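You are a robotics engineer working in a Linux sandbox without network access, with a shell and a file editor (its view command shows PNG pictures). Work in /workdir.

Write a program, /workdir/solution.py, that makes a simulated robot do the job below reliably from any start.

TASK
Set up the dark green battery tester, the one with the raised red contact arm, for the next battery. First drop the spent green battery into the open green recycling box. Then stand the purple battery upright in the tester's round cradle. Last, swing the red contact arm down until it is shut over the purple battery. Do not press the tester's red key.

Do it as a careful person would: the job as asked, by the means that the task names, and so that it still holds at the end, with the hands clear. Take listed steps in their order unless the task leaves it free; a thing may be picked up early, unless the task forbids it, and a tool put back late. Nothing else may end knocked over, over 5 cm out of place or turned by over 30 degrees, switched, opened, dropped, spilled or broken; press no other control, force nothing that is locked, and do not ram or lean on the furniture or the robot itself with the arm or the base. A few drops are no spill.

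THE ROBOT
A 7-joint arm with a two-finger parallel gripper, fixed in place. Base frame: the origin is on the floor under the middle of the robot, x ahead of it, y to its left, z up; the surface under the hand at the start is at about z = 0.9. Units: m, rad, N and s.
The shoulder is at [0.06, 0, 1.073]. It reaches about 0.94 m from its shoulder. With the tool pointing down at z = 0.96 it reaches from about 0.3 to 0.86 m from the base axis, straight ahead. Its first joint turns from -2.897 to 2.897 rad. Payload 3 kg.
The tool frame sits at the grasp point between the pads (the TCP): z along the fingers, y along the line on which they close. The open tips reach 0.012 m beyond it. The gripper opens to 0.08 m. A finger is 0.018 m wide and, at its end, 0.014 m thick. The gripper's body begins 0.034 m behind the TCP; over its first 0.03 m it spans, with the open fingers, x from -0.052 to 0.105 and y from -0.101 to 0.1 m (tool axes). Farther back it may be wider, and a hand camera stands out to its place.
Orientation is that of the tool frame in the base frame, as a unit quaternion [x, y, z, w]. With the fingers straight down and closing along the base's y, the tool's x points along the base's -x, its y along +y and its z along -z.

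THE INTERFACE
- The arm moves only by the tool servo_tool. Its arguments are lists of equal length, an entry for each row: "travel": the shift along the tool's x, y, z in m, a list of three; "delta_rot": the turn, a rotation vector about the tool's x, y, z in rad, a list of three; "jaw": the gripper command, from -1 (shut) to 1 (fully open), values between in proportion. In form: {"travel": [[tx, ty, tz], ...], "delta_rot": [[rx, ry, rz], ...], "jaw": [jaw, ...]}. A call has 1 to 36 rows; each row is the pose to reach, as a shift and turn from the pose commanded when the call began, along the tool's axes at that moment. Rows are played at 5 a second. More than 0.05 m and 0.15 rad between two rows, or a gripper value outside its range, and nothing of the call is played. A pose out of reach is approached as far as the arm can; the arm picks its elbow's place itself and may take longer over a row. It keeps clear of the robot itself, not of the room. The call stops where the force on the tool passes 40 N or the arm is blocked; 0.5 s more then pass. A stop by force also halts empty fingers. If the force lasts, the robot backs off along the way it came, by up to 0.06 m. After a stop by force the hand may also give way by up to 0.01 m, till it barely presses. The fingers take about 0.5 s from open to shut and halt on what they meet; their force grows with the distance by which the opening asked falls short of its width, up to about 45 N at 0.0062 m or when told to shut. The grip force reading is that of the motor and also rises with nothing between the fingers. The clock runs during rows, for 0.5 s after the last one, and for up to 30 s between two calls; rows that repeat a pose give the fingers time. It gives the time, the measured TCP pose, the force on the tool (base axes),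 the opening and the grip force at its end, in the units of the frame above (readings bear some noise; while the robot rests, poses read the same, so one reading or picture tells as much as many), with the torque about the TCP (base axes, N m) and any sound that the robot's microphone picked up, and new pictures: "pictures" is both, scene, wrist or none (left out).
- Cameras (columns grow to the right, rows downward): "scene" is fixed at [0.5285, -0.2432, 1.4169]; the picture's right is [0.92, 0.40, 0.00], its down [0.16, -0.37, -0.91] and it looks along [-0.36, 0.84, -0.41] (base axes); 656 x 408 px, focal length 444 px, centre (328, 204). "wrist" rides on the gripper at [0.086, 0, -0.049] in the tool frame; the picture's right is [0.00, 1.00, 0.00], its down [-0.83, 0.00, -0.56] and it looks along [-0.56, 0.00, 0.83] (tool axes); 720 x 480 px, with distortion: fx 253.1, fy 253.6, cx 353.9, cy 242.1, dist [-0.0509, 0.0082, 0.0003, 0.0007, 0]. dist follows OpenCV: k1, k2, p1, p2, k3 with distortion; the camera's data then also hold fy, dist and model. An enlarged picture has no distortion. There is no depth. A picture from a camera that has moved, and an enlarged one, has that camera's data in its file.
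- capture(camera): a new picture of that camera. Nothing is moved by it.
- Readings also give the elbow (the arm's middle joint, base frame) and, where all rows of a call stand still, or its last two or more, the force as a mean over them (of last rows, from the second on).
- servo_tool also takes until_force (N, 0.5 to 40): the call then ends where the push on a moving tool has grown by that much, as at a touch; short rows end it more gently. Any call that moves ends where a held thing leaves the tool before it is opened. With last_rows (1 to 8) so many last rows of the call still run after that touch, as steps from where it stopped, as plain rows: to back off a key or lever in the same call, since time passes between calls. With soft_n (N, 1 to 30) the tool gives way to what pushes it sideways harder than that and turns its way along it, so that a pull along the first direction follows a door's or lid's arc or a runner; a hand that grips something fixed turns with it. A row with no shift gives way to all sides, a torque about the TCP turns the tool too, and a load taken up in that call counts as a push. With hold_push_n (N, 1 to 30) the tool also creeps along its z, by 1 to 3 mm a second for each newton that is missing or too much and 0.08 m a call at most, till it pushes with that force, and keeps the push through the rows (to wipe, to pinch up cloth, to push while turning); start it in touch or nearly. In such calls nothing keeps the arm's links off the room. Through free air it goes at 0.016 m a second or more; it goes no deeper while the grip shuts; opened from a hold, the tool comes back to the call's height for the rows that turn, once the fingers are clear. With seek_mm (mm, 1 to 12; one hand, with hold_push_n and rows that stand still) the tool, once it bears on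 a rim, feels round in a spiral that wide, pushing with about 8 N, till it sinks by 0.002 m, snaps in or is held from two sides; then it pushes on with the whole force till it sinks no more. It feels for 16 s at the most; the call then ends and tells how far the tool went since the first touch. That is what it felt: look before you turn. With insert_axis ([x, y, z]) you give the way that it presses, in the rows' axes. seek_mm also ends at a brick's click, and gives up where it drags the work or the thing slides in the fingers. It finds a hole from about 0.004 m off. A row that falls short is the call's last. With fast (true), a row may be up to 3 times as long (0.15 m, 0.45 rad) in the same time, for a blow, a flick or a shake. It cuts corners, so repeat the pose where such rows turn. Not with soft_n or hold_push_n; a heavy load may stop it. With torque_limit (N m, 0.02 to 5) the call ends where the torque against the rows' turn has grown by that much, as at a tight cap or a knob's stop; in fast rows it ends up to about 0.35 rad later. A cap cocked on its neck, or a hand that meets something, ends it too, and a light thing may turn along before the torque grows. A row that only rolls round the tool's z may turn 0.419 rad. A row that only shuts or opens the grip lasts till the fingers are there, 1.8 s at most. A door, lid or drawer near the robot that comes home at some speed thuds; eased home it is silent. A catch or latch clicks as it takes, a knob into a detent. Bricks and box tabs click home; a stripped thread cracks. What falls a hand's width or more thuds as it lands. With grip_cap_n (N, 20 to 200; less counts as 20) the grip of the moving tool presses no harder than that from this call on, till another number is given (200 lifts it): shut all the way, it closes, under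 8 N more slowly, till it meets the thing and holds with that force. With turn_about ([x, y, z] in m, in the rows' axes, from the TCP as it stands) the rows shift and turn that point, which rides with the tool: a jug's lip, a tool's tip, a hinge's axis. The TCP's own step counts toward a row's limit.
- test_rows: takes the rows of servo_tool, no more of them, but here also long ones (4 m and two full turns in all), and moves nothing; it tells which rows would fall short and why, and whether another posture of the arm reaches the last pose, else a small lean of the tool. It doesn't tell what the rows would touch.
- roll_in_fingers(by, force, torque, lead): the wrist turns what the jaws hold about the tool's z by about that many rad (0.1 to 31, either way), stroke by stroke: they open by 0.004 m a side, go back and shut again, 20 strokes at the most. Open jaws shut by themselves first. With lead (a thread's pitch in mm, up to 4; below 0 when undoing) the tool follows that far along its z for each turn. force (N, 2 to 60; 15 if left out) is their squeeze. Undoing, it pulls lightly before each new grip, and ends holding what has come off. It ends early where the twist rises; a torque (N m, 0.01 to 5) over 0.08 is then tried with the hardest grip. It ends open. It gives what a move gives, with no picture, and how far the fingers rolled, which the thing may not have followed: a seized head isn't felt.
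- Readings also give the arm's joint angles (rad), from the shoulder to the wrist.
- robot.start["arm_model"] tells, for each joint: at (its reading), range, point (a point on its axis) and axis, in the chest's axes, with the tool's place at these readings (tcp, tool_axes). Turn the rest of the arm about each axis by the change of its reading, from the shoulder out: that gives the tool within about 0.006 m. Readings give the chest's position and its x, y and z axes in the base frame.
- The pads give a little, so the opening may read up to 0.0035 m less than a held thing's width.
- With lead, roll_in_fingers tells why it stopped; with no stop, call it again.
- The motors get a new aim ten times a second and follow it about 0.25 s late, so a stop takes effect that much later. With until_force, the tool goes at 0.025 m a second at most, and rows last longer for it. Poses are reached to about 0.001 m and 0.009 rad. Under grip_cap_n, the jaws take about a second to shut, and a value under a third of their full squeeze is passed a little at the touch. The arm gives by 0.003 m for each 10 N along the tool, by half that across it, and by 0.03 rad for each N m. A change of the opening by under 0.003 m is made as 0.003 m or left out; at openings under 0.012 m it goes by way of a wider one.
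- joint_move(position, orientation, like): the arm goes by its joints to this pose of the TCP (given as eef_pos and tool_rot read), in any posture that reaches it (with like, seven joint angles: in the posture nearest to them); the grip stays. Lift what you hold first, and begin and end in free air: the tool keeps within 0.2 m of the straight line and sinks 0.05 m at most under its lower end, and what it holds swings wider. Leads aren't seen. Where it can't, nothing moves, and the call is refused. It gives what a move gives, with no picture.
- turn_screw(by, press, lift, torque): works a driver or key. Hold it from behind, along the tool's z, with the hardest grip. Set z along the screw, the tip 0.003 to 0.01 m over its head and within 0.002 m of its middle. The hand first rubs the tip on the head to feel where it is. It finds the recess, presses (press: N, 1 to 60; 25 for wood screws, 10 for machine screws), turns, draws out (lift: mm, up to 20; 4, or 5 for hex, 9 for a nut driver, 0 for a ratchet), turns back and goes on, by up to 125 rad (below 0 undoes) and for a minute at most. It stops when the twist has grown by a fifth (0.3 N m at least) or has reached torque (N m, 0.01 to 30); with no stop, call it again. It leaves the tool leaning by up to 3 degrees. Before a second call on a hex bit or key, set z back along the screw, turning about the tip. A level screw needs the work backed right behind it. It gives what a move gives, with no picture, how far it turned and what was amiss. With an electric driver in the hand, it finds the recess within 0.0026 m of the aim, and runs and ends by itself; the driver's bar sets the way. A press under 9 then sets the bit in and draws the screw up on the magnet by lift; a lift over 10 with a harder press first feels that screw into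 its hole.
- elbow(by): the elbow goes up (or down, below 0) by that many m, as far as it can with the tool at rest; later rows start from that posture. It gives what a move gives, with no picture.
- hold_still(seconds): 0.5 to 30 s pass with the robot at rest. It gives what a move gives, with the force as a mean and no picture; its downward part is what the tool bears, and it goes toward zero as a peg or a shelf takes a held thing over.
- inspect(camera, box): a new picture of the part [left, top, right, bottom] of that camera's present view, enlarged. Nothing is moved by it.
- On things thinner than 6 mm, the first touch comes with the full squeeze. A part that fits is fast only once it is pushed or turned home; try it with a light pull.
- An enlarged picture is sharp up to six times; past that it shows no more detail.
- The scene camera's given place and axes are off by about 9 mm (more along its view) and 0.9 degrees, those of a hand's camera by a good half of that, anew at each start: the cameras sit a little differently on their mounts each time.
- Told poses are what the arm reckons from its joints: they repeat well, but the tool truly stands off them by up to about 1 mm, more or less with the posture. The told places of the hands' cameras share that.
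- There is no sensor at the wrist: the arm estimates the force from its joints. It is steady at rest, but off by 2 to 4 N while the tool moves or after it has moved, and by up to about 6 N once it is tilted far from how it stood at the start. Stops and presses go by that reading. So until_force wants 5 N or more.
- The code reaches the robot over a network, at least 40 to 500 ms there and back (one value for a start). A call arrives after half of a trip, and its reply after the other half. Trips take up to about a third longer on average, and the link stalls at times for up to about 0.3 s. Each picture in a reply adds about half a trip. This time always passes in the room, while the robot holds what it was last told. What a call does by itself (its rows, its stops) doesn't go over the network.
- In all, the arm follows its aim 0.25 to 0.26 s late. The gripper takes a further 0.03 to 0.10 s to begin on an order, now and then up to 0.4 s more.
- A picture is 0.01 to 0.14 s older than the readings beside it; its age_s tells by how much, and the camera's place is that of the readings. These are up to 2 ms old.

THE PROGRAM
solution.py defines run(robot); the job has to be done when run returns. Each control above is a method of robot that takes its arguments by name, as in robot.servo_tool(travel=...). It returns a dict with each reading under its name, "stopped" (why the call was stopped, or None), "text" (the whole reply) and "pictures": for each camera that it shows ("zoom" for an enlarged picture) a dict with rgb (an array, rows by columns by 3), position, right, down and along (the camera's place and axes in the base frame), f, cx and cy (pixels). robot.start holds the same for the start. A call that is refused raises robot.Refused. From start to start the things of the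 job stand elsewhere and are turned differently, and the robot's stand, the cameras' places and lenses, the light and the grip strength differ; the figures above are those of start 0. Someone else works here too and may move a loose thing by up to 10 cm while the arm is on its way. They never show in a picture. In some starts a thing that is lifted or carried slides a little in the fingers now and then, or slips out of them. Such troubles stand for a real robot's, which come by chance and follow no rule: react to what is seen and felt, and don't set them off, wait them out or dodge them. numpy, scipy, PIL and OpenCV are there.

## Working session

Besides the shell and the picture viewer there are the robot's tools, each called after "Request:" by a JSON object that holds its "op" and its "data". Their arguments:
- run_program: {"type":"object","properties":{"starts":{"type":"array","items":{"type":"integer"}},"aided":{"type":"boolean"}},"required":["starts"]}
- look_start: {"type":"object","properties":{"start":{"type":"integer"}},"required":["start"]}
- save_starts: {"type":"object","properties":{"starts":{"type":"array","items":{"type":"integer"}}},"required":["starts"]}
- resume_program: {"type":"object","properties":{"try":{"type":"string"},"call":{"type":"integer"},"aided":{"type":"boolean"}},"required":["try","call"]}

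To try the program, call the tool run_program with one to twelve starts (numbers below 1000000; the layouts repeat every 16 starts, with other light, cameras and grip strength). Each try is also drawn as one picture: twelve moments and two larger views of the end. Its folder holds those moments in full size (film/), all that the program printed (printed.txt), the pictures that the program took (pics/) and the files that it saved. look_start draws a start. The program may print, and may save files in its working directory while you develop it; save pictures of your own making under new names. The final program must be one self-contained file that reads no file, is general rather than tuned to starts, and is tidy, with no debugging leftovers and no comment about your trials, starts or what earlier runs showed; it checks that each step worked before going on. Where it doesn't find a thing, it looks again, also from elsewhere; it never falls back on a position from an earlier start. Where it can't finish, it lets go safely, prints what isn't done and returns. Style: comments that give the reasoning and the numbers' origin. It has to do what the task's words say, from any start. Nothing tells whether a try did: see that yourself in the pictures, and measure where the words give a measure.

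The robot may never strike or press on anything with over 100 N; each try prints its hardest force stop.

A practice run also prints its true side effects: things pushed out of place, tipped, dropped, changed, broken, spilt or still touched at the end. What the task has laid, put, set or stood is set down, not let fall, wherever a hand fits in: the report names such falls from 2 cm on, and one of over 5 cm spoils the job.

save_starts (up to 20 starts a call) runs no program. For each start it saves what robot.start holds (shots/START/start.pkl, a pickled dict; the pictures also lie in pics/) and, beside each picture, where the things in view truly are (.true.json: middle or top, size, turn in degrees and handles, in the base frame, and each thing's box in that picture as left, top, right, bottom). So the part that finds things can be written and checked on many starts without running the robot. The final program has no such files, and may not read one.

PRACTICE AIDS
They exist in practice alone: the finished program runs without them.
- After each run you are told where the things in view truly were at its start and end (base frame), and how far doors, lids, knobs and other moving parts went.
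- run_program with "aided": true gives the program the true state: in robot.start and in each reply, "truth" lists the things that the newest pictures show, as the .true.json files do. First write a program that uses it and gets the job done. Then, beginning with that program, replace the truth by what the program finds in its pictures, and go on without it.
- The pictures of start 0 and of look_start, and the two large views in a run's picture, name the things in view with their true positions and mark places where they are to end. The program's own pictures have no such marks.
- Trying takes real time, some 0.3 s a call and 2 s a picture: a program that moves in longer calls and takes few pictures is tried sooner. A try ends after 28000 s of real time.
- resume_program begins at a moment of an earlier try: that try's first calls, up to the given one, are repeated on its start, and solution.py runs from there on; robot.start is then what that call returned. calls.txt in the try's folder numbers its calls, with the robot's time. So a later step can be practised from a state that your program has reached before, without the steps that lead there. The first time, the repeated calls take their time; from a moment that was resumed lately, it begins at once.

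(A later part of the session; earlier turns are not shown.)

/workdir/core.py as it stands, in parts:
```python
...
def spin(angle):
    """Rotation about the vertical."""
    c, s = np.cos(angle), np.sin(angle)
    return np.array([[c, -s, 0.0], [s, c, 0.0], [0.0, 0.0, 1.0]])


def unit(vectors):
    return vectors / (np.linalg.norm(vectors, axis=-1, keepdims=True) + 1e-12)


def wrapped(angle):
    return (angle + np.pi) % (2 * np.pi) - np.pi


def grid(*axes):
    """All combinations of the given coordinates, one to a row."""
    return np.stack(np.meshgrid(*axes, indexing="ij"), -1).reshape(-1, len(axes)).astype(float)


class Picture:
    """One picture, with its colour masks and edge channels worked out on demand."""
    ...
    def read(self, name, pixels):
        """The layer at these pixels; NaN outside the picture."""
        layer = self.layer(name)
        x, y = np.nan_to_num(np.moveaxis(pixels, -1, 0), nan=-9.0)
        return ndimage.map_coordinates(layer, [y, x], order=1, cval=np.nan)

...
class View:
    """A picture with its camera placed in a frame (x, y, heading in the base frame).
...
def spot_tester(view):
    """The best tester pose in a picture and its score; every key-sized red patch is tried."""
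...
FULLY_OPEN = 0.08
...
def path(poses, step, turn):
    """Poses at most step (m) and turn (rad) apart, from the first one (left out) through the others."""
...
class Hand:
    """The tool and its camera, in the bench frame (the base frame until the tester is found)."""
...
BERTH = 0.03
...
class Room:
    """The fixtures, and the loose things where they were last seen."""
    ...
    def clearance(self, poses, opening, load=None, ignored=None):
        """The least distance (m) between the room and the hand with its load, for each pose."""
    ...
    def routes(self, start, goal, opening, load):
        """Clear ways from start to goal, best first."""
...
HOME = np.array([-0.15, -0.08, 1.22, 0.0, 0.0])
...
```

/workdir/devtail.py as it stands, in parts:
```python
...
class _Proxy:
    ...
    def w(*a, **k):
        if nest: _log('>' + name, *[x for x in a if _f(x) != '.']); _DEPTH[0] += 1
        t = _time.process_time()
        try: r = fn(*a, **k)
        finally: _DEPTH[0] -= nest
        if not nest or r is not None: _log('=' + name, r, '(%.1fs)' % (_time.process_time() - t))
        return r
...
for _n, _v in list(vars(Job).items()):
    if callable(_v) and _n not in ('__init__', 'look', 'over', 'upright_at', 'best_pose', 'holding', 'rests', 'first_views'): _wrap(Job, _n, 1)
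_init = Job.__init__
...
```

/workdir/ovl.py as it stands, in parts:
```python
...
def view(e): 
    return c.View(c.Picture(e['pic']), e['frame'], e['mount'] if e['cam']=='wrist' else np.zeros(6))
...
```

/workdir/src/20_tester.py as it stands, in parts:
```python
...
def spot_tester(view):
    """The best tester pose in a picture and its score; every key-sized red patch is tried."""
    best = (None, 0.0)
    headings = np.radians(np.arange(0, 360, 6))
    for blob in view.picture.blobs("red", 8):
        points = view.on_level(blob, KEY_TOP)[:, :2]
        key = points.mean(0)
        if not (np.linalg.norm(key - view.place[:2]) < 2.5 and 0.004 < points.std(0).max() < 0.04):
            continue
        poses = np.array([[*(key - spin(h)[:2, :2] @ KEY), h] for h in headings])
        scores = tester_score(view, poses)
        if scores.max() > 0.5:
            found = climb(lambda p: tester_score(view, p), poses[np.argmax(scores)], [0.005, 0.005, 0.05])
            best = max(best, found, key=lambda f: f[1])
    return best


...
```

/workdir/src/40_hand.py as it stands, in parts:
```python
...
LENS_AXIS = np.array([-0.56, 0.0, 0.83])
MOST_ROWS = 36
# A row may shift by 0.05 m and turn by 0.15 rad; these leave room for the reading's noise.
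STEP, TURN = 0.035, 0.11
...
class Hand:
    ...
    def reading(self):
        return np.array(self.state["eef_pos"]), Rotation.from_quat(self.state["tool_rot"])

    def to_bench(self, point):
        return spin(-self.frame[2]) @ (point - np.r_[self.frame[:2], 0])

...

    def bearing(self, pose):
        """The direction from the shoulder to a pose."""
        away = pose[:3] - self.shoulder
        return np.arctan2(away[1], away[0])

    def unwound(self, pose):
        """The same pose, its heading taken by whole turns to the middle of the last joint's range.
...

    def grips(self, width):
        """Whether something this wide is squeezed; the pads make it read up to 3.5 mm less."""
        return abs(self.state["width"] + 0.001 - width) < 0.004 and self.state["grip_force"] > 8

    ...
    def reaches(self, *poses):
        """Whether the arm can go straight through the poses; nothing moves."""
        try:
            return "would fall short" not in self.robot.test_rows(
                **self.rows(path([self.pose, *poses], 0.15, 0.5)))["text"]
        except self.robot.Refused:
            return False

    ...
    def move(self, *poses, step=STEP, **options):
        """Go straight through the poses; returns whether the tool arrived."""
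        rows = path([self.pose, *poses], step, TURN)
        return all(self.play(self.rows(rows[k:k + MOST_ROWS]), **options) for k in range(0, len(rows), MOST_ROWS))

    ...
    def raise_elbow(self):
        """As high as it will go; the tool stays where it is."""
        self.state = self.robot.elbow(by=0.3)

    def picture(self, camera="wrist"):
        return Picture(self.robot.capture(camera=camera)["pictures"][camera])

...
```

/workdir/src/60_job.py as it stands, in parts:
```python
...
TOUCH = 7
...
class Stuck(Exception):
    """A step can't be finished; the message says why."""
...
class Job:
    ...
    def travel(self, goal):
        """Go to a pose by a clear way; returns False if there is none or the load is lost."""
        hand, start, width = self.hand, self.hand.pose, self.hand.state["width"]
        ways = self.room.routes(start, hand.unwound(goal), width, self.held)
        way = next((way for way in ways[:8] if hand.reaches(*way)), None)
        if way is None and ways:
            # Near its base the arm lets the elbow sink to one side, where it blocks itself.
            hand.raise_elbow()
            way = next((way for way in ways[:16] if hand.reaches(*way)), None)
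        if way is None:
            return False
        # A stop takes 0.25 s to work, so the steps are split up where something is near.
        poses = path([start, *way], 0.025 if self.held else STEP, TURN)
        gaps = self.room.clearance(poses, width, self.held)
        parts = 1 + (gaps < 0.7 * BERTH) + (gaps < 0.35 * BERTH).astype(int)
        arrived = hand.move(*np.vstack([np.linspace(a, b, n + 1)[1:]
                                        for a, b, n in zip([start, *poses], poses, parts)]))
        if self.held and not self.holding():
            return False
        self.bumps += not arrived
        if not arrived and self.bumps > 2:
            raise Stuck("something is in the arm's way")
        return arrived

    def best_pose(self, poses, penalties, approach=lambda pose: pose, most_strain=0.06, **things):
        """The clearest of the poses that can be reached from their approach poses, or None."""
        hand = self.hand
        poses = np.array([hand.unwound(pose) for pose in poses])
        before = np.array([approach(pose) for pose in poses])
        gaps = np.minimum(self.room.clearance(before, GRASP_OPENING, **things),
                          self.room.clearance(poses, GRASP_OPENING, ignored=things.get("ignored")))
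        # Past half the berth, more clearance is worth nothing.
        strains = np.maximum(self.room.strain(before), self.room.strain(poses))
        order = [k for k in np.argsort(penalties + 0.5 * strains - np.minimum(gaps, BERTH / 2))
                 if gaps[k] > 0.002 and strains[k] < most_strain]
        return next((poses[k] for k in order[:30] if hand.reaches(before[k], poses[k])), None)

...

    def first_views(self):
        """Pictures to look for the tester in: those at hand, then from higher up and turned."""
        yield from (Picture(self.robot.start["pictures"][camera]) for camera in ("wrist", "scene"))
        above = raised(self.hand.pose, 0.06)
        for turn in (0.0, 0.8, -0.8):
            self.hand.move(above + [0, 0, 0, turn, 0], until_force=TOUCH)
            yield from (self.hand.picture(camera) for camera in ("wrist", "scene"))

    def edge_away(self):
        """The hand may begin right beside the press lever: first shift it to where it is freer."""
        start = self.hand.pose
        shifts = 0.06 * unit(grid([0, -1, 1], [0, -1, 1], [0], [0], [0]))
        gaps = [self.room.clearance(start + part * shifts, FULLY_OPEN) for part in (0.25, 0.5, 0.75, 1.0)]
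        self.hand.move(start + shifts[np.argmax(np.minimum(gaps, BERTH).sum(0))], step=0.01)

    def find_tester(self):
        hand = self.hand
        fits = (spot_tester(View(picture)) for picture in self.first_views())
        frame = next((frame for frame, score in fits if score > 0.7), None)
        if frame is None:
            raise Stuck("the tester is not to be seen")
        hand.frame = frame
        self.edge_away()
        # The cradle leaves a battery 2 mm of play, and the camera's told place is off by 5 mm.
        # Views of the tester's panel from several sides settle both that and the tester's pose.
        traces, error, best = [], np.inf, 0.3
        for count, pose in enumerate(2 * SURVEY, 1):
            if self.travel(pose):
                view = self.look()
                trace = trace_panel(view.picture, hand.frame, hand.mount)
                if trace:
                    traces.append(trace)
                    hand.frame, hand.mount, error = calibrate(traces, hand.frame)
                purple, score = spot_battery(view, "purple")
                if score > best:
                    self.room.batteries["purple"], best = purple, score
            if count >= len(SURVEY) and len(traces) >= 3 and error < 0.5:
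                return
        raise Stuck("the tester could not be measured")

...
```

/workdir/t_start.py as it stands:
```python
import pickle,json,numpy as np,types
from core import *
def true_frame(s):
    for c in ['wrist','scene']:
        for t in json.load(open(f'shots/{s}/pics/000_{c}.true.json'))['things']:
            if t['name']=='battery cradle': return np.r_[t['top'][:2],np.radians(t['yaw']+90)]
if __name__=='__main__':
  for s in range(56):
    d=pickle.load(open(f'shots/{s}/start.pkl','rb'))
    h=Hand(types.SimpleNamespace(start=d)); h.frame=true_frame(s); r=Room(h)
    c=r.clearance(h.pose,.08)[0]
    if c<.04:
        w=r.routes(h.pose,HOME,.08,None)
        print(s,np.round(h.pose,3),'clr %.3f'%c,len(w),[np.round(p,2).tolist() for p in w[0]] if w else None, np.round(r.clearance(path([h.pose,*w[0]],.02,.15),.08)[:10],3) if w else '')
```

```bash
cd /workdir && cat > t_first.py <<'E'
import sys,glob,pickle,types,json
from core import *
from t_start import true_frame
S=[int(a) for a in sys.argv[1:]] or sorted(int(p.split('/')[1]) for p in glob.glob('shots/*'))
for s in S:
    d=pickle.load(open(f'shots/{s}/start.pkl','rb'))
    tf=true_frame(s)
    if tf is None: tf=true_frame(s%16)
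    fits=[spot_tester(View(Picture(d['pictures'][c]))) for c in ('wrist','scene')]
    txt=' '.join('%.2f(%s)'%(sc,'-' if f is None else '%.0fmm %.1fdeg'%(1000*np.linalg.norm(f[:2]-tf[:2]),np.degrees(wrapped(f[2]-tf[2])))) for f,sc in fits)
    f=next((f for f,sc in fits if sc>.7),None)
    if f is None: print(s,txt,'NOT SEEN'); continue
    h=Hand(types.SimpleNamespace(start=d)); h.frame=f; r=Room(h); start=h.pose
    shifts = 0.06 * unit(grid([0, -1, 1], [0, -1, 1], [0], [0], [0]))
    gaps = [r.clearance(start + part * shifts, FULLY_OPEN) for part in (0.25, 0.5, 0.75, 1.0)]
    k=np.argmax(np.minimum(gaps, BERTH).sum(0)); w=r.routes(start+shifts[k],HOME,.08,None)
    P=np.vstack([start,path([start,start+shifts[k],*w[0]],.015,.1)]) if w else start[None]
    base=P[:,:3]@spin(f[2]).T+np.r_[f[:2],0]; T=np.column_stack([(base-np.r_[tf[:2],0])@spin(tf[2]),P[:,3]+f[2]-tf[2],P[:,4]])
    h.frame=tf; g=r.clearance(T,.08)
    print(s,txt,np.round(start[:3],2),np.round(shifts[k,:2],2),len(w),'n',len(P),'true gaps',np.round(1000*g[:5]).astype(int),'min later %.0f'%(1000*g[4:].min(initial=1)),'zmax %.2f'%P[:,2].max())
E
python3 t_first.py 10 26 42 58 74 90 106 122 138 154 170 186 202 218 234 250 266 282 298 314 330 346 362
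```

```text
10 1.00(5mm -0.8deg) 0.91(14mm -1.8deg) [-0.22 -0.03  1.25] [0. 0.] 43 n 18 true gaps [197 197 192 187 183] min later 139 zmax 1.25
26 0.85(3mm -0.8deg) 0.95(11mm -0.1deg) [-0.33 -0.19  1.32] [0. 0.] 43 n 18 true gaps [940 940 940 940 940] min later 940 zmax 1.32
42 0.84(5mm -0.4deg) 0.64(11mm -0.3deg) [-0.08  0.28  1.22] [0.   0.06] 7 n 57 true gaps [-10 -15   0  15  30] min later 27 zmax 1.22
58 0.97(10mm -0.3deg) 0.78(14mm 0.2deg) [-0.1   0.1   1.29] [0. 0.] 31 n 18 true gaps [33 33 38 45 51] min later 51 zmax 1.29
74 0.93(7mm -1.1deg) 0.83(20mm -1.3deg) [-0.23  0.11  1.27] [0. 0.] 34 n 18 true gaps [48 48 55 63 73] min later 73 zmax 1.27
90 0.62(2188mm -157.7deg) 0.72(11mm 0.2deg) [-0.37 -0.26  1.33] [0. 0.] 43 n 23 true gaps [940 940 940 940 940] min later 940 zmax 1.33
106 0.95(6mm -0.7deg) 0.79(8mm -2.5deg) [-0.09  0.14  1.26] [ 0.04 -0.04] 22 n 21 true gaps [ 7 21 31 36 26] min later 26 zmax 1.26
122 0.93(11mm 0.3deg) 0.71(11mm -1.4deg) [-0.24  0.2   1.22] [ 0.   -0.06] 37 n 21 true gaps [-10  -3  11  25  40] min later 40 zmax 1.22
138 0.86(10mm 0.8deg) 0.71(11mm -0.5deg) [-0.17 -0.17  1.28] [0. 0.] 41 n 18 true gaps [131 131 129 129 129] min later 129 zmax 1.28
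154 0.75(35mm 8.5deg) 0.95(14mm -0.6deg) [-0.11  0.31  1.32] [0. 0.] 6 n 52 true gaps [34 34 34 31 31] min later 31 zmax 1.32
170 0.99(5mm 1.2deg) 0.93(23mm -1.3deg) [-0.23  0.    1.32] [0. 0.] 43 n 18 true gaps [175 175 168 162 157] min later 133 zmax 1.32
186 0.85(9mm -0.3deg) 0.00(-) [-0.25 -0.19  1.31] [0. 0.] 42 n 18 true gaps [940 940 940 940 940] min later 940 zmax 1.31
202 0.93(8mm -3.7deg) 0.88(12mm -2.1deg) [-0.18 -0.15  1.29] [0. 0.] 42 n 18 true gaps [151 151 149 147 146] min later 146 zmax 1.29
218 0.86(5mm -0.8deg) 0.70(36mm -0.7deg) [-0.25 -0.17  1.31] [0. 0.] 43 n 18 true gaps [940 940 940 940 940] min later 940 zmax 1.31
234 0.77(4mm 0.6deg) 0.88(16mm -2.6deg) [-0.18  0.    1.33] [0. 0.] 37 n 18 true gaps [125 125 121 118 117] min later 117 zmax 1.33
250 1.00(6mm -0.2deg) 0.96(30mm -1.4deg) [-0.1  -0.05  1.24] [0. 0.] 36 n 18 true gaps [85 85 88 91 94] min later 94 zmax 1.24
266 1.00(12mm -0.2deg) 0.78(45mm -2.1deg) [-0.23  0.01  1.32] [0. 0.] 43 n 18 true gaps [125 125 127 131 136] min later 134 zmax 1.32
282 0.96(4mm -0.3deg) 0.95(36mm -1.1deg) [-0.14  0.15  1.32] [0. 0.] 23 n 19 true gaps [32 32 31 36 34] min later 34 zmax 1.32
298 0.00(-) 0.00(-) NOT SEEN
314 0.97(13mm -0.7deg) 0.00(-) [-0.19  0.11  1.31] [0. 0.] 32 n 18 true gaps [52 52 55 60 68] min later 68 zmax 1.31
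330 1.00(7mm -1.4deg) 0.62(38mm -6.2deg) [-0.27 -0.12  1.34] [0. 0.] 43 n 18 true gaps [940 940 940 940 940] min later 940 zmax 1.34
346 0.97(3mm -1.6deg) 0.87(15mm -1.6deg) [-0.09  0.08  1.28] [0. 0.] 31 n 18 true gaps [46 46 50 60 68] min later 68 zmax 1.28
362 0.92(1mm -0.4deg) 0.71(41mm 1.6deg) [-0.23  0.29  1.29] [0.   0.06] 12 n 53 true gaps [ 2  8 19 32 45] min later 21 zmax 1.29
```

```bash
cd /workdir && python3 - <<'E'
import cv2,numpy as np,pickle
ims=[]
for s in (298,90,154,186,314,122):
    a=cv2.imread(f'shots/{s}/pics/000_scene.png'); b=cv2.imread(f'shots/{s}/pics/000_wrist.png')
    ims.append(np.hstack([cv2.resize(a,(400,250)),cv2.resize(b,(375,250))]))
    d=pickle.load(open(f'shots/{s}/start.pkl','rb')); print(s,d['eef_pos'],d['joint angles'])
cv2.imwrite('v/a.png',np.vstack([np.hstack(ims[k:k+2]) for k in (0,2,4)]))
E
```

```text
298 [0.419, 0.2919, 1.2666] [0.63, -0.288, 0.044, 1.88, 0.012, 1.552, 0.672]
90 [0.4148, 0.252, 1.3273] [0.536, -0.323, 0.063, 1.752, 0.021, 1.71, 0.599]
154 [-0.1544, 0.4385, 1.316] [0.688, 0.867, 2.135, 1.562, -0.785, 1.997, -3.643]
186 [0.3495, 0.3568, 1.3051] [0.84, -0.271, 0.04, 1.763, 0.01, 1.649, 0.88]
314 [0.0409, 0.4157, 1.314] [1.213, -0.414, 0.295, 1.848, 0.12, 1.693, 1.501]
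122 [-0.0462, 0.3796, 1.2203] [1.368, -0.56, 0.358, 2.196, 0.19, 1.482, 1.658]
```

View /workdir/v/a.png

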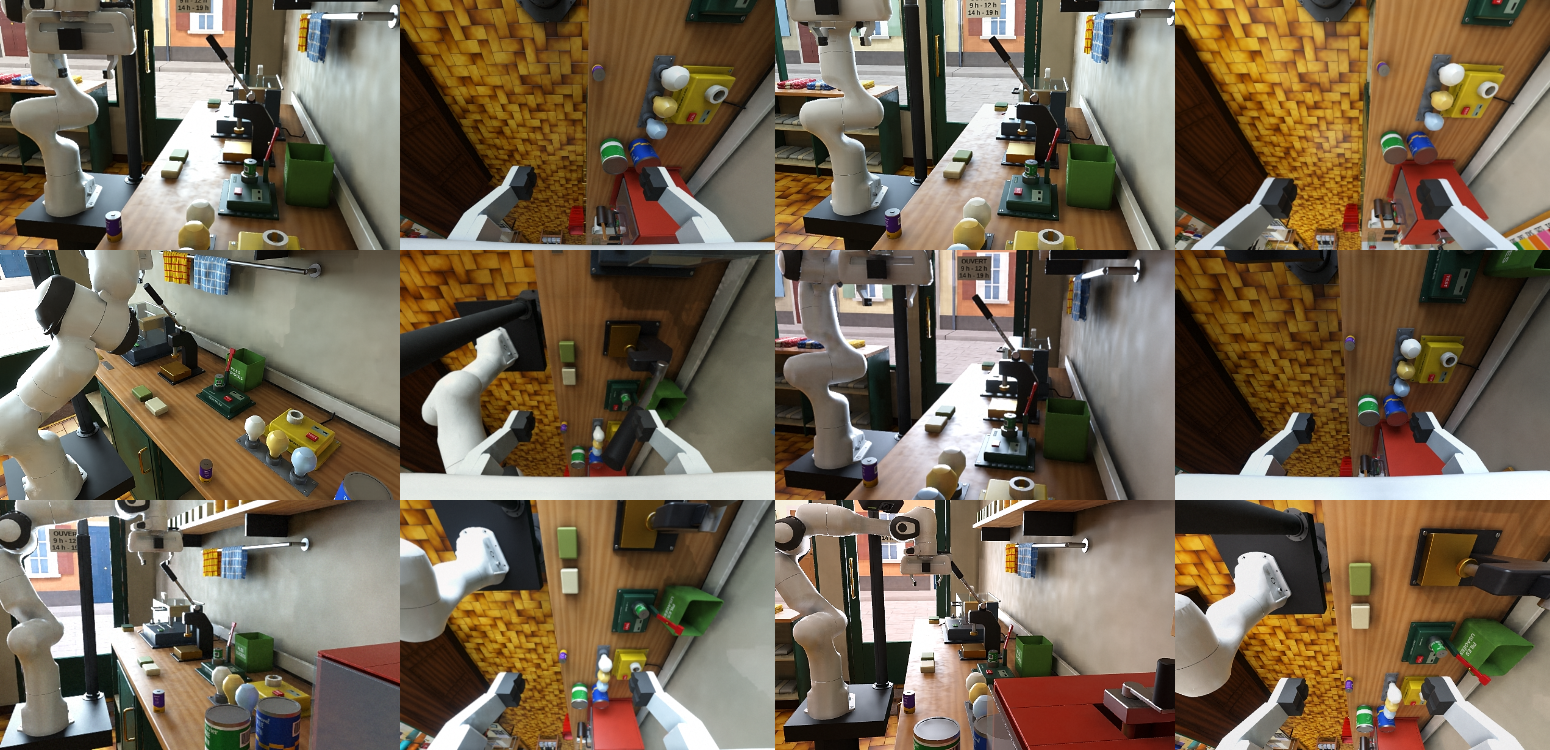

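```bash
cd /workdir && python3 - <<'E'
s=open('/workdir/src/40_hand.py').read()
old=s[s.index('    def bearing'):s.index('    def grips')]
s=s.replace(old,'''    def unwound(self, pose, roll=MIDDLE_ROLL):
        """The same pose, its heading taken by whole turns nearest to a reading of the last joint.

        That joint reads the direction from the shoulder to the hand less the heading. Straight
        moves between such headings never run across its stop.
        """
        away = pose[:3] - self.shoulder
        middle = np.arctan2(away[1], away[0]) - roll
        return np.r_[pose[:3], middle + wrapped(pose[3] - middle), pose[4]]

    @property
    def pose(self):
        place, turn = self.reading()
        axes = spin(-self.frame[2]) @ turn.as_matrix()
        heading, lean = np.arctan2(-axes[0, 1], axes[1, 1]), np.arctan2(-axes[2, 0], -axes[2, 2])
        return self.unwound(np.r_[self.to_bench(place), heading, lean], self.state["joint angles"][6])

''')
s=s.replace('MOST_ROWS = 36\n','MIDDLE_ROLL = -0.785                          # the middle of the last joint\'s range\nMOST_ROWS = 36\n')
open('/workdir/src/40_hand.py','w').write(s)

s=open('/workdir/src/20_tester.py').read()
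s=s.replace('np.linalg.norm(key - view.place[:2]) < 2.5','np.linalg.norm(key) < 1.1')
open('/workdir/src/20_tester.py','w').write(s)

s=open('/workdir/src/60_job.py').read()
old=s[s.index('    def first_views'):s.index('    def edge_away')]
s=s.replace(old,'''    def glimpse_tester(self):
        """The tester's rough pose from the pictures at hand, else with the hand turned to either side."""
        hand, start = self.hand, self.hand.pose
        pictures = {camera: Picture(data) for camera, data in self.robot.start["pictures"].items()}
        for turn in (0.0, 0.8, 1.6, -0.8):
            if turn:
                hand.move(start + [0, 0, 0, turn, 0], until_force=TOUCH)
                pictures = {camera: hand.picture(camera) for camera in pictures}
            wrist, scene = (spot_tester(View(pictures[camera])) for camera in ("wrist", "scene"))
            # The scene camera is farther off and less well placed, so it has to fit clearly better.
            frame, score = scene if scene[1] > max(wrist[1] + 0.1 * (wrist[1] > 0.7), 0.7) else wrist
            if score > 0.7:
                return frame
        raise Stuck("the tester is not to be seen")

''')
old=s[s.index('        fits = (spot_tester'):s.index('        # The cradle leaves')]
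s=s.replace(old,'''        hand.frame = self.glimpse_tester()
        self.edge_away()
        self.travel(HOME)
        frame, score = spot_tester(View(hand.picture()))
        if score > 0.8:
            hand.frame = frame
''')
s=s.replace('''        hand, start, width = self.hand, self.hand.pose, self.hand.state["width"]
        ways =''','''        hand = self.hand
        # The third joint swings the elbow to the side, where the arm is apt to block itself.
        if abs(hand.state["joint angles"][2]) > 0.8:
            hand.raise_elbow()
        start, width = hand.pose, hand.state["width"]
        ways =''')
old=s[s.index("        way = next((way for way in ways[:8]"):s.index("        # A stop takes 0.25")]
s=s.replace(old,'''        way = next((way for way in ways[:12] if hand.reaches(*way)), None)
        if way is None:
            return False
''')
open('/workdir/src/60_job.py','w').write(s)
s=open('/workdir/devtail.py').read()
s=s.replace(", 'first_views')",")")
open('/workdir/devtail.py','w').write(s)
E
./build.sh dev
```

```text
(no output)
```

Request:
{"op": "run_program", "data": {"starts": [42,154,298,9,4,122], "aided": true}}

```text
start 42: the program ran to its end; ended at 191 s after 199 calls; force stops 0; side effects: none; picture: runs/016_start42/film.png
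truly, at the start (base frame, m): battery middle [0.16, 0.618, 0.965], turned -90.0 degrees; battery recycling box middle [0.157, 0.77, 0.965], turned -2.0 degrees; battery middle [0.418, 0.326, 0.93], turned 58.0 degrees; battery cradle top [0.16, 0.618, 0.935], turned 0.0 degrees; battery tester contact arm middle [0.16, 0.674, 1.052], turned to 105.0 degrees (shut 0.0, open 105.0); soap press lever middle [-0.08, 0.54, 1.217], turned to -0.0 degrees (shut 0.0, open 55.0); soap press ram middle [-0.08, 0.578, 1.051], slid to 0.0 (shut 0.0, open 0.037); soap press punch middle [-0.08, 0.578, 1.001], slid to -0.0 (shut 0.0, open 0.01); duster middle [-0.117, 0.809, 1.309], its own corners [[-0.225, 0.802, 1.238], [-0.016, 0.799, 1.242], [-0.016, 0.817, 1.24], [-0.223, 0.82, 1.242]], 13% lying open; engraver head middle [-0.35, 0.639, 1.067], slid to 0.1 (shut -0.05, open 0.105); engraver start key middle [-0.34, 0.518, 0.977], slid to -0.0 (shut 0.0, open 0.003); soap bar middle [-0.033, 0.378, 0.913], turned 0.0 degrees; engraver guard middle [-0.45, 0.605, 1.071], turned to -0.0 degrees (shut 0.0, open 95.0); duster middle [-0.378, 0.809, 1.309], its own corners [[-0.484, 0.801, 1.233], [-0.28, 0.799, 1.247], [-0.279, 0.818, 1.237], [-0.485, 0.812, 1.249]], 13% lying open; soap bar middle [0.077, 0.378, 0.913], turned 0.0 degrees; door plate middle [-0.37, 0.368, 0.901], turned 0.0 degrees
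truly, at the end (base frame, m): battery recycling box middle [0.156, 0.767, 0.965], turned -2.0 degrees; battery middle [0.24, 0.448, 0.917], turned -180.0 degrees; battery cradle top [0.16, 0.618, 0.935], turned 0.0 degrees; battery tester contact arm middle [0.16, 0.674, 1.052], turned to 105.0 degrees (shut 0.0, open 105.0); battery test key middle [0.24, 0.59, 0.942], slid to -0.0 (shut 0.0, open 0.003); light bulb middle [0.42, 0.518, 0.956], turned -90.0 degrees; soap press lever middle [-0.08, 0.54, 1.217], turned to -0.0 degrees (shut 0.0, open 55.0); soap bar middle [0.077, 0.378, 0.913], turned 0.0 degrees; light bulb middle [0.5, 0.518, 0.956], turned -90.0 degrees; soap press ram middle [-0.08, 0.578, 1.051], slid to 0.0 (shut 0.0, open 0.037); soap press punch middle [-0.08, 0.578, 1.001], slid to -0.0 (shut 0.0, open 0.01); soap bar middle [-0.033, 0.378, 0.913], turned 0.0 degrees; light bulb middle [0.58, 0.518, 0.956], turned -90.0 degrees; bulb test key middle [0.545, 0.633, 0.957], slid to -0.0 (shut 0.0, open 0.003)
truly, parts that move: battery tester contact arm turns from 0 (shut) to 105 (open) degrees: 105 at the start, 105 to 105 on the way, 105 at the end; soap press lever turns from 0 (shut) to 55 (open) degrees: -0 at the start, -0 to -0 on the way, -0 at the end; soap press ram slides from 0 (shut) to 37 (open) mm: 0 at the start, 0 to 0 on the way, 0 at the end; soap press punch slides from 0 (shut) to 10 (open) mm: -0 at the start, -0 to -0 on the way, -0 at the end; engraver head slides from -50 (shut) to 105 (open) mm: 100 at the start, 100 to 100 on the way, 100 at the end; engraver start key slides from 0 (shut) to 3 (open) mm: -0 at the start, -0 to -0 on the way, -0 at the end; engraver guard turns from 0 (shut) to 95 (open) degrees: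 -0 at the start, -0 to -0 on the way, -0 at the end; battery test key slides from 0 (shut) to 3 (open) mm: -0 at the start, -0 to -0 on the way, -0 at the end
Stopped: the purple battery could not be seated.
Not done: stand the purple battery in the cradle; shut the contact arm.

start 154: the program ran to its end; ended at 241 s after 189 calls; force stops 0; side effects: none; picture: runs/016_start154/film.png
truly, at the start (base frame, m): battery middle [0.16, 0.618, 0.965], turned -90.0 degrees; battery recycling box middle [0.157, 0.77, 0.965], turned -2.0 degrees; battery middle [0.418, 0.326, 0.93], turned 58.0 degrees; battery cradle top [0.16, 0.618, 0.935], turned 0.0 degrees; battery tester contact arm middle [0.16, 0.674, 1.052], turned to 105.0 degrees (shut 0.0, open 105.0); soap press lever middle [-0.08, 0.54, 1.217], turned to -0.0 degrees (shut 0.0, open 55.0); soap press ram middle [-0.08, 0.578, 1.051], slid to 0.0 (shut 0.0, open 0.037); soap press punch middle [-0.08, 0.578, 1.001], slid to -0.0 (shut 0.0, open 0.01); duster middle [-0.117, 0.809, 1.309], its own corners [[-0.225, 0.802, 1.238], [-0.016, 0.799, 1.242], [-0.016, 0.817, 1.24], [-0.223, 0.82, 1.242]], 13% lying open; engraver head middle [-0.35, 0.639, 1.067], slid to 0.1 (shut -0.05, open 0.105); engraver start key middle [-0.34, 0.518, 0.977], slid to -0.0 (shut 0.0, open 0.003); engraver guard middle [-0.45, 0.605, 1.071], turned to -0.0 degrees (shut 0.0, open 95.0); soap bar middle [-0.033, 0.378, 0.913], turned 0.0 degrees; duster middle [-0.378, 0.809, 1.309], its own corners [[-0.484, 0.801, 1.233], [-0.28, 0.799, 1.247], [-0.279, 0.818, 1.237], [-0.485, 0.812, 1.249]], 13% lying open
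truly, at the end (base frame, m): battery middle [0.239, 0.449, 0.93], turned -90.0 degrees; battery recycling box middle [0.157, 0.77, 0.965], turned -2.0 degrees; battery middle [0.418, 0.326, 0.93], turned 58.0 degrees; battery cradle top [0.16, 0.618, 0.935], turned 0.0 degrees; battery tester contact arm middle [0.16, 0.674, 1.052], turned to 105.0 degrees (shut 0.0, open 105.0); battery test key middle [0.24, 0.59, 0.942], slid to -0.0 (shut 0.0, open 0.003); light bulb middle [0.42, 0.518, 0.956], turned -90.0 degrees; soap press lever middle [-0.08, 0.54, 1.217], turned to -0.0 degrees (shut 0.0, open 55.0); soap bar middle [0.077, 0.378, 0.913], turned 0.0 degrees; light bulb middle [0.5, 0.518, 0.956], turned -90.0 degrees; soap press ram middle [-0.08, 0.578, 1.051], slid to 0.0 (shut 0.0, open 0.037); soap press punch middle [-0.08, 0.578, 1.001], slid to -0.0 (shut 0.0, open 0.01); soap bar middle [-0.033, 0.378, 0.913], turned 0.0 degrees; light bulb middle [0.58, 0.518, 0.956], turned -90.0 degrees; bulb test key middle [0.545, 0.633, 0.957], slid to -0.0 (shut 0.0, open 0.003)
truly, parts that move: battery tester contact arm turns from 0 (shut) to 105 (open) degrees: 105 at the start, 105 to 105 on the way, 105 at the end; soap press lever turns from 0 (shut) to 55 (open) degrees: -0 at the start, -0 to -0 on the way, -0 at the end; soap press ram slides from 0 (shut) to 37 (open) mm: 0 at the start, 0 to 0 on the way, 0 at the end; soap press punch slides from 0 (shut) to 10 (open) mm: -0 at the start, -0 to -0 on the way, -0 at the end; engraver head slides from -50 (shut) to 105 (open) mm: 100 at the start, 100 to 100 on the way, 100 at the end; engraver start key slides from 0 (shut) to 3 (open) mm: -0 at the start, -0 to -0 on the way, -0 at the end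; engraver guard turns from 0 (shut) to 95 (open) degrees: -0 at the start, -0 to -0 on the way, -0 at the end; battery test key slides from 0 (shut) to 3 (open) mm: -0 at the start, -0 to -0 on the way, -0 at the end
Stopped: the green battery is not to be seen.
Not done: drop the green battery into the box; stand the purple battery in the cradle; shut the contact arm.

start 298: the program ran to its end; ended at 95 s after 84 calls; force stops 0; side effects: none; picture: runs/016_start298/film.png
truly, at the start (base frame, m): battery middle [0.16, 0.618, 0.965], turned -90.0 degrees; battery recycling box middle [0.157, 0.77, 0.965], turned -2.0 degrees; battery middle [0.418, 0.326, 0.93], turned 58.0 degrees; battery cradle top [0.16, 0.618, 0.935], turned 0.0 degrees; battery tester contact arm middle [0.16, 0.674, 1.052], turned to 105.0 degrees (shut 0.0, open 105.0); light bulb middle [0.42, 0.518, 0.956], turned -90.0 degrees; light bulb middle [0.5, 0.518, 0.956], turned -90.0 degrees; light bulb middle [0.58, 0.518, 0.956], turned -90.0 degrees; paint tin middle [0.72, 0.398, 0.956], turned 0.0 degrees
truly, at the end (base frame, m): battery recycling box middle [0.155, 0.765, 0.965], turned -2.0 degrees; battery middle [0.161, 0.619, 0.965], turned 59.0 degrees; battery cradle top [0.16, 0.618, 0.935], turned 0.0 degrees; battery tester contact arm middle [0.16, 0.611, 1.006], turned to 2.8 degrees (shut 0.0, open 105.0); battery test key middle [0.24, 0.59, 0.942], slid to -0.0 (shut 0.0, open 0.003); light bulb middle [0.42, 0.518, 0.956], turned -90.0 degrees; soap press lever middle [-0.08, 0.54, 1.217], turned to -0.0 degrees (shut 0.0, open 55.0); soap bar middle [0.077, 0.378, 0.913], turned 0.0 degrees; light bulb middle [0.5, 0.518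, 0.956], turned -90.0 degrees; soap press ram middle [-0.08, 0.578, 1.051], slid to 0.0 (shut 0.0, open 0.037); soap press punch middle [-0.08, 0.578, 1.001], slid to -0.0 (shut 0.0, open 0.01); soap bar middle [-0.033, 0.378, 0.913], turned 0.0 degrees; light bulb middle [0.58, 0.518, 0.956], turned -90.0 degrees; bulb test key middle [0.545, 0.633, 0.957], slid to -0.0 (shut 0.0, open 0.003)
truly, parts that move: battery tester contact arm turns from 0 (shut) to 105 (open) degrees: 105 at the start, 1.7 to 105 on the way, 2.8 at the end; battery test key slides from 0 (shut) to 3 (open) mm: -0 at the start, -0 to -0 on the way, -0 at the end; soap press lever turns from 0 (shut) to 55 (open) degrees: -0 at the start, -0 to -0 on the way, -0 at the end; soap press ram slides from 0 (shut) to 37 (open) mm: 0 at the start, 0 to 0 on the way, 0 at the end; soap press punch slides from 0 (shut) to 10 (open) mm: -0 at the start, -0 to -0 on the way, -0 at the end; bulb test key slides from 0 (shut) to 3 (open) mm: -0 at the start, -0 to -0 on the way, -0 at the end
Done.

start 9: the program ran to its end; ended at 164 s after 117 calls; force stops 0; side effects: none; picture: runs/016_start9/film.png
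truly, at the start (base frame, m): battery middle [0.303, 0.501, 0.965], turned -135.0 degrees; battery recycling box middle [0.501, 0.511, 0.965], turned -146.0 degrees; battery middle [0.361, 0.026, 0.93], turned -26.0 degrees; battery cradle top [0.303, 0.501, 0.935], turned -45.0 degrees; battery tester contact arm middle [0.342, 0.54, 1.052], turned to 105.0 degrees (shut 0.0, open 105.0); light bulb middle [0.416, 0.246, 0.956], turned -135.0 degrees; light bulb middle [0.472, 0.19, 0.956], turned -135.0 degrees; light bulb middle [0.529, 0.133, 0.956], turned -135.0 degrees; bulb test key middle [0.585, 0.239, 0.957], slid to -0.0 (shut 0.0, open 0.003); battery test key middle [0.339, 0.424, 0.942], slid to -0.0 (shut 0.0, open 0.003)
truly, at the end (base frame, m): battery recycling box middle [0.5, 0.51, 0.965], turned -146.0 degrees; battery middle [0.302, 0.501, 0.965], turned -161.0 degrees; battery cradle top [0.303, 0.501, 0.935], turned -45.0 degrees; battery tester contact arm middle [0.298, 0.496, 1.006], turned to 2.8 degrees (shut 0.0, open 105.0); battery test key middle [0.339, 0.424, 0.942], slid to -0.0 (shut 0.0, open 0.003); light bulb middle [0.416, 0.246, 0.956], turned -135.0 degrees; soap press lever middle [0.078, 0.615, 1.217], turned to -0.0 degrees (shut 0.0, open 55.0); soap bar middle [0.093, 0.371, 0.913], turned -45.0 degrees; light bulb middle [0.472, 0.19, 0.956], turned -135.0 degrees; soap press ram middle [0.105, 0.642, 1.051], slid to 0.0 (shut 0.0, open 0.037); soap press punch middle [0.105, 0.642, 1.001], slid to -0.0 (shut 0.0, open 0.01); soap bar middle [0.015, 0.449, 0.913], turned -45.0 degrees; light bulb middle [0.529, 0.133, 0.956], turned -135.0 degrees; bulb test key middle [0.585, 0.239, 0.957], slid to -0.0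 (shut 0.0, open 0.003)
truly, parts that move: battery tester contact arm turns from 0 (shut) to 105 (open) degrees: 105 at the start, 1.9 to 105 on the way, 2.8 at the end; bulb test key slides from 0 (shut) to 3 (open) mm: -0 at the start, -0 to -0 on the way, -0 at the end; battery test key slides from 0 (shut) to 3 (open) mm: -0 at the start, -0 to -0 on the way, -0 at the end; soap press lever turns from 0 (shut) to 55 (open) degrees: -0 at the start, -0 to -0 on the way, -0 at the end; soap press ram slides from 0 (shut) to 37 (open) mm: 0 at the start, 0 to 0 on the way, 0 at the end; soap press punch slides from 0 (shut) to 10 (open) mm: -0 at the start, -0 to -0 on the way, -0 at the end
Done.

start 4: the program ran to its end; ended at 84 s after 72 calls; force stops 0; side effects: none; picture: runs/016_start4/film.png
truly, at the start (base frame, m): battery middle [0.267, 0.536, 0.965], turned -135.0 degrees; battery recycling box middle [0.492, 0.53, 0.965], turned -45.0 degrees; battery middle [0.303, 0.129, 0.93], turned -66.0 degrees; battery cradle top [0.267, 0.536, 0.935], turned -45.0 degrees; battery tester contact arm middle [0.307, 0.576, 1.052], turned to 105.0 degrees (shut 0.0, open 105.0); soap press lever middle [0.042, 0.65, 1.217], turned to -0.0 degrees (shut 0.0, open 55.0); battery test key middle [0.304, 0.46, 0.942], slid to -0.0 (shut 0.0, open 0.003); light bulb middle [0.38, 0.281, 0.956], turned -135.0 degrees; soap press ram middle [0.069, 0.677, 1.051], slid to 0.0 (shut 0.0, open 0.037); light bulb middle [0.437, 0.225, 0.956], turned -135.0 degrees
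truly, at the end (base frame, m): battery middle [0.391, 0.552, 0.916], turned 34.0 degrees; battery recycling box middle [0.499, 0.534, 0.965], turned -49.0 degrees; battery middle [0.303, 0.129, 0.93], turned -66.0 degrees; battery cradle top [0.267, 0.536, 0.935], turned -45.0 degrees; battery tester contact arm middle [0.307, 0.576, 1.052], turned to 105.0 degrees (shut 0.0, open 105.0); battery test key middle [0.304, 0.46, 0.942], slid to -0.0 (shut 0.0, open 0.003); light bulb middle [0.38, 0.281, 0.956], turned -135.0 degrees; soap press lever middle [0.042, 0.65, 1.217], turned to -0.0 degrees (shut 0.0, open 55.0); soap bar middle [0.05, 0.414, 0.913], turned -45.0 degrees; light bulb middle [0.437, 0.225, 0.956], turned -135.0 degrees; soap press ram middle [0.069, 0.677, 1.051], slid to 0.0 (shut 0.0, open 0.037); soap press punch middle [0.069, 0.677, 1.001], slid to -0.0 (shut 0.0, open 0.01); soap bar middle [-0.028, 0.491, 0.913], turned -45.0 degrees; light bulb middle [0.494, 0.168, 0.956], turned -135.0 degrees; bulb test key middle [0.55, 0.274, 0.957], slid to -0.0 (shut 0.0, open 0.003)
truly, parts that move: battery tester contact arm turns from 0 (shut) to 105 (open) degrees: 105 at the start, 105 to 105 on the way, 105 at the end; soap press lever turns from 0 (shut) to 55 (open) degrees: -0 at the start, -0 to -0 on the way, -0 at the end; battery test key slides from 0 (shut) to 3 (open) mm: -0 at the start, -0 to -0 on the way, -0 at the end; soap press ram slides from 0 (shut) to 37 (open) mm: 0 at the start, 0 to 0 on the way, 0 at the end; bulb test key slides from 0 (shut) to 3 (open) mm: -0 at the start, -0 to -0 on the way, -0 at the end; soap press punch slides from 0 (shut) to 10 (open) mm: -0 at the start, -0 to -0 on the way, -0 at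 the end
Stopped: the green battery could not be brought to the box.
Not done: drop the green battery into the box; stand the purple battery in the cradle; shut the contact arm.

start 122: the program ran to its end; ended at 107 s after 81 calls; force stops 0; side effects: none; picture: runs/016_start122/film.png
truly, at the start (base frame, m): battery middle [0.16, 0.618, 0.965], turned -90.0 degrees; battery recycling box middle [0.157, 0.77, 0.965], turned -2.0 degrees; battery middle [0.418, 0.326, 0.93], turned 58.0 degrees; battery cradle top [0.16, 0.618, 0.935], turned 0.0 degrees; battery tester contact arm middle [0.16, 0.674, 1.052], turned to 105.0 degrees (shut 0.0, open 105.0); soap press lever middle [-0.08, 0.54, 1.217], turned to -0.0 degrees (shut 0.0, open 55.0); soap press ram middle [-0.08, 0.578, 1.051], slid to 0.0 (shut 0.0, open 0.037); soap press punch middle [-0.08, 0.578, 1.001], slid to -0.0 (shut 0.0, open 0.01); soap bar middle [-0.033, 0.378, 0.913], turned 0.0 degrees; soap bar middle [0.077, 0.378, 0.913], turned 0.0 degrees; engraver start key middle [-0.34, 0.518, 0.977], slid to -0.0 (shut 0.0, open 0.003); engraver head middle [-0.35, 0.639, 1.067], slid to 0.1 (shut -0.05, open 0.105); duster middle [-0.117, 0.809, 1.309], its own corners [[-0.225, 0.802, 1.238], [-0.016, 0.799, 1.242], [-0.016, 0.817, 1.24], [-0.223, 0.82, 1.242]], 13% lying open
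truly, at the end (base frame, m): battery recycling box middle [0.155, 0.766, 0.965], turned -2.0 degrees; battery middle [0.16, 0.619, 0.965], turned 58.0 degrees; battery cradle top [0.16, 0.618, 0.935], turned 0.0 degrees; battery tester contact arm middle [0.16, 0.611, 1.005], turned to 1.4 degrees (shut 0.0, open 105.0); battery test key middle [0.24, 0.59, 0.942], slid to -0.0 (shut 0.0, open 0.003); light bulb middle [0.42, 0.518, 0.956], turned -90.0 degrees; soap press lever middle [-0.08, 0.54, 1.217], turned to -0.0 degrees (shut 0.0, open 55.0); soap bar middle [0.077, 0.378, 0.913], turned 0.0 degrees; light bulb middle [0.5, 0.518, 0.956], turned -90.0 degrees; soap press ram middle [-0.08, 0.578, 1.051], slid to 0.0 (shut 0.0, open 0.037); soap press punch middle [-0.08, 0.578, 1.001], slid to -0.0 (shut 0.0, open 0.01); soap bar middle [-0.033, 0.378, 0.913], turned 0.0 degrees; light bulb middle [0.58, 0.518, 0.956], turned -90.0 degrees; bulb test key middle [0.545, 0.633, 0.957], slid to -0.0 (shut 0.0, open 0.003); wax pot middle [0.073, 0.724, 1.545], turned -1.0 degrees
truly, parts that move: battery tester contact arm turns from 0 (shut) to 105 (open) degrees: 105 at the start, 1.4 to 105 on the way, 1.4 at the end; soap press lever turns from 0 (shut) to 55 (open) degrees: -0 at the start, -0 to -0 on the way, -0 at the end; soap press ram slides from 0 (shut) to 37 (open) mm: 0 at the start, 0 to 0 on the way, 0 at the end; soap press punch slides from 0 (shut) to 10 (open) mm: -0 at the start, -0 to -0 on the way, -0 at the end; engraver start key slides from 0 (shut) to 3 (open) mm: -0 at the start, -0 to -0 on the way, -0 at the end; engraver head slides from -50 (shut) to 105 (open) mm: 100 at the start, 100 to 100 on the way, 100 at the end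; battery test key slides from 0 (shut) to 3 (open) mm: -0 at the start, -0 to -0 on the way, -0 at the end; bulb test key slides from 0 (shut) to 3 (open) mm: -0 at the start, -0 to -0 on the way, -0 at the end
Done.
```

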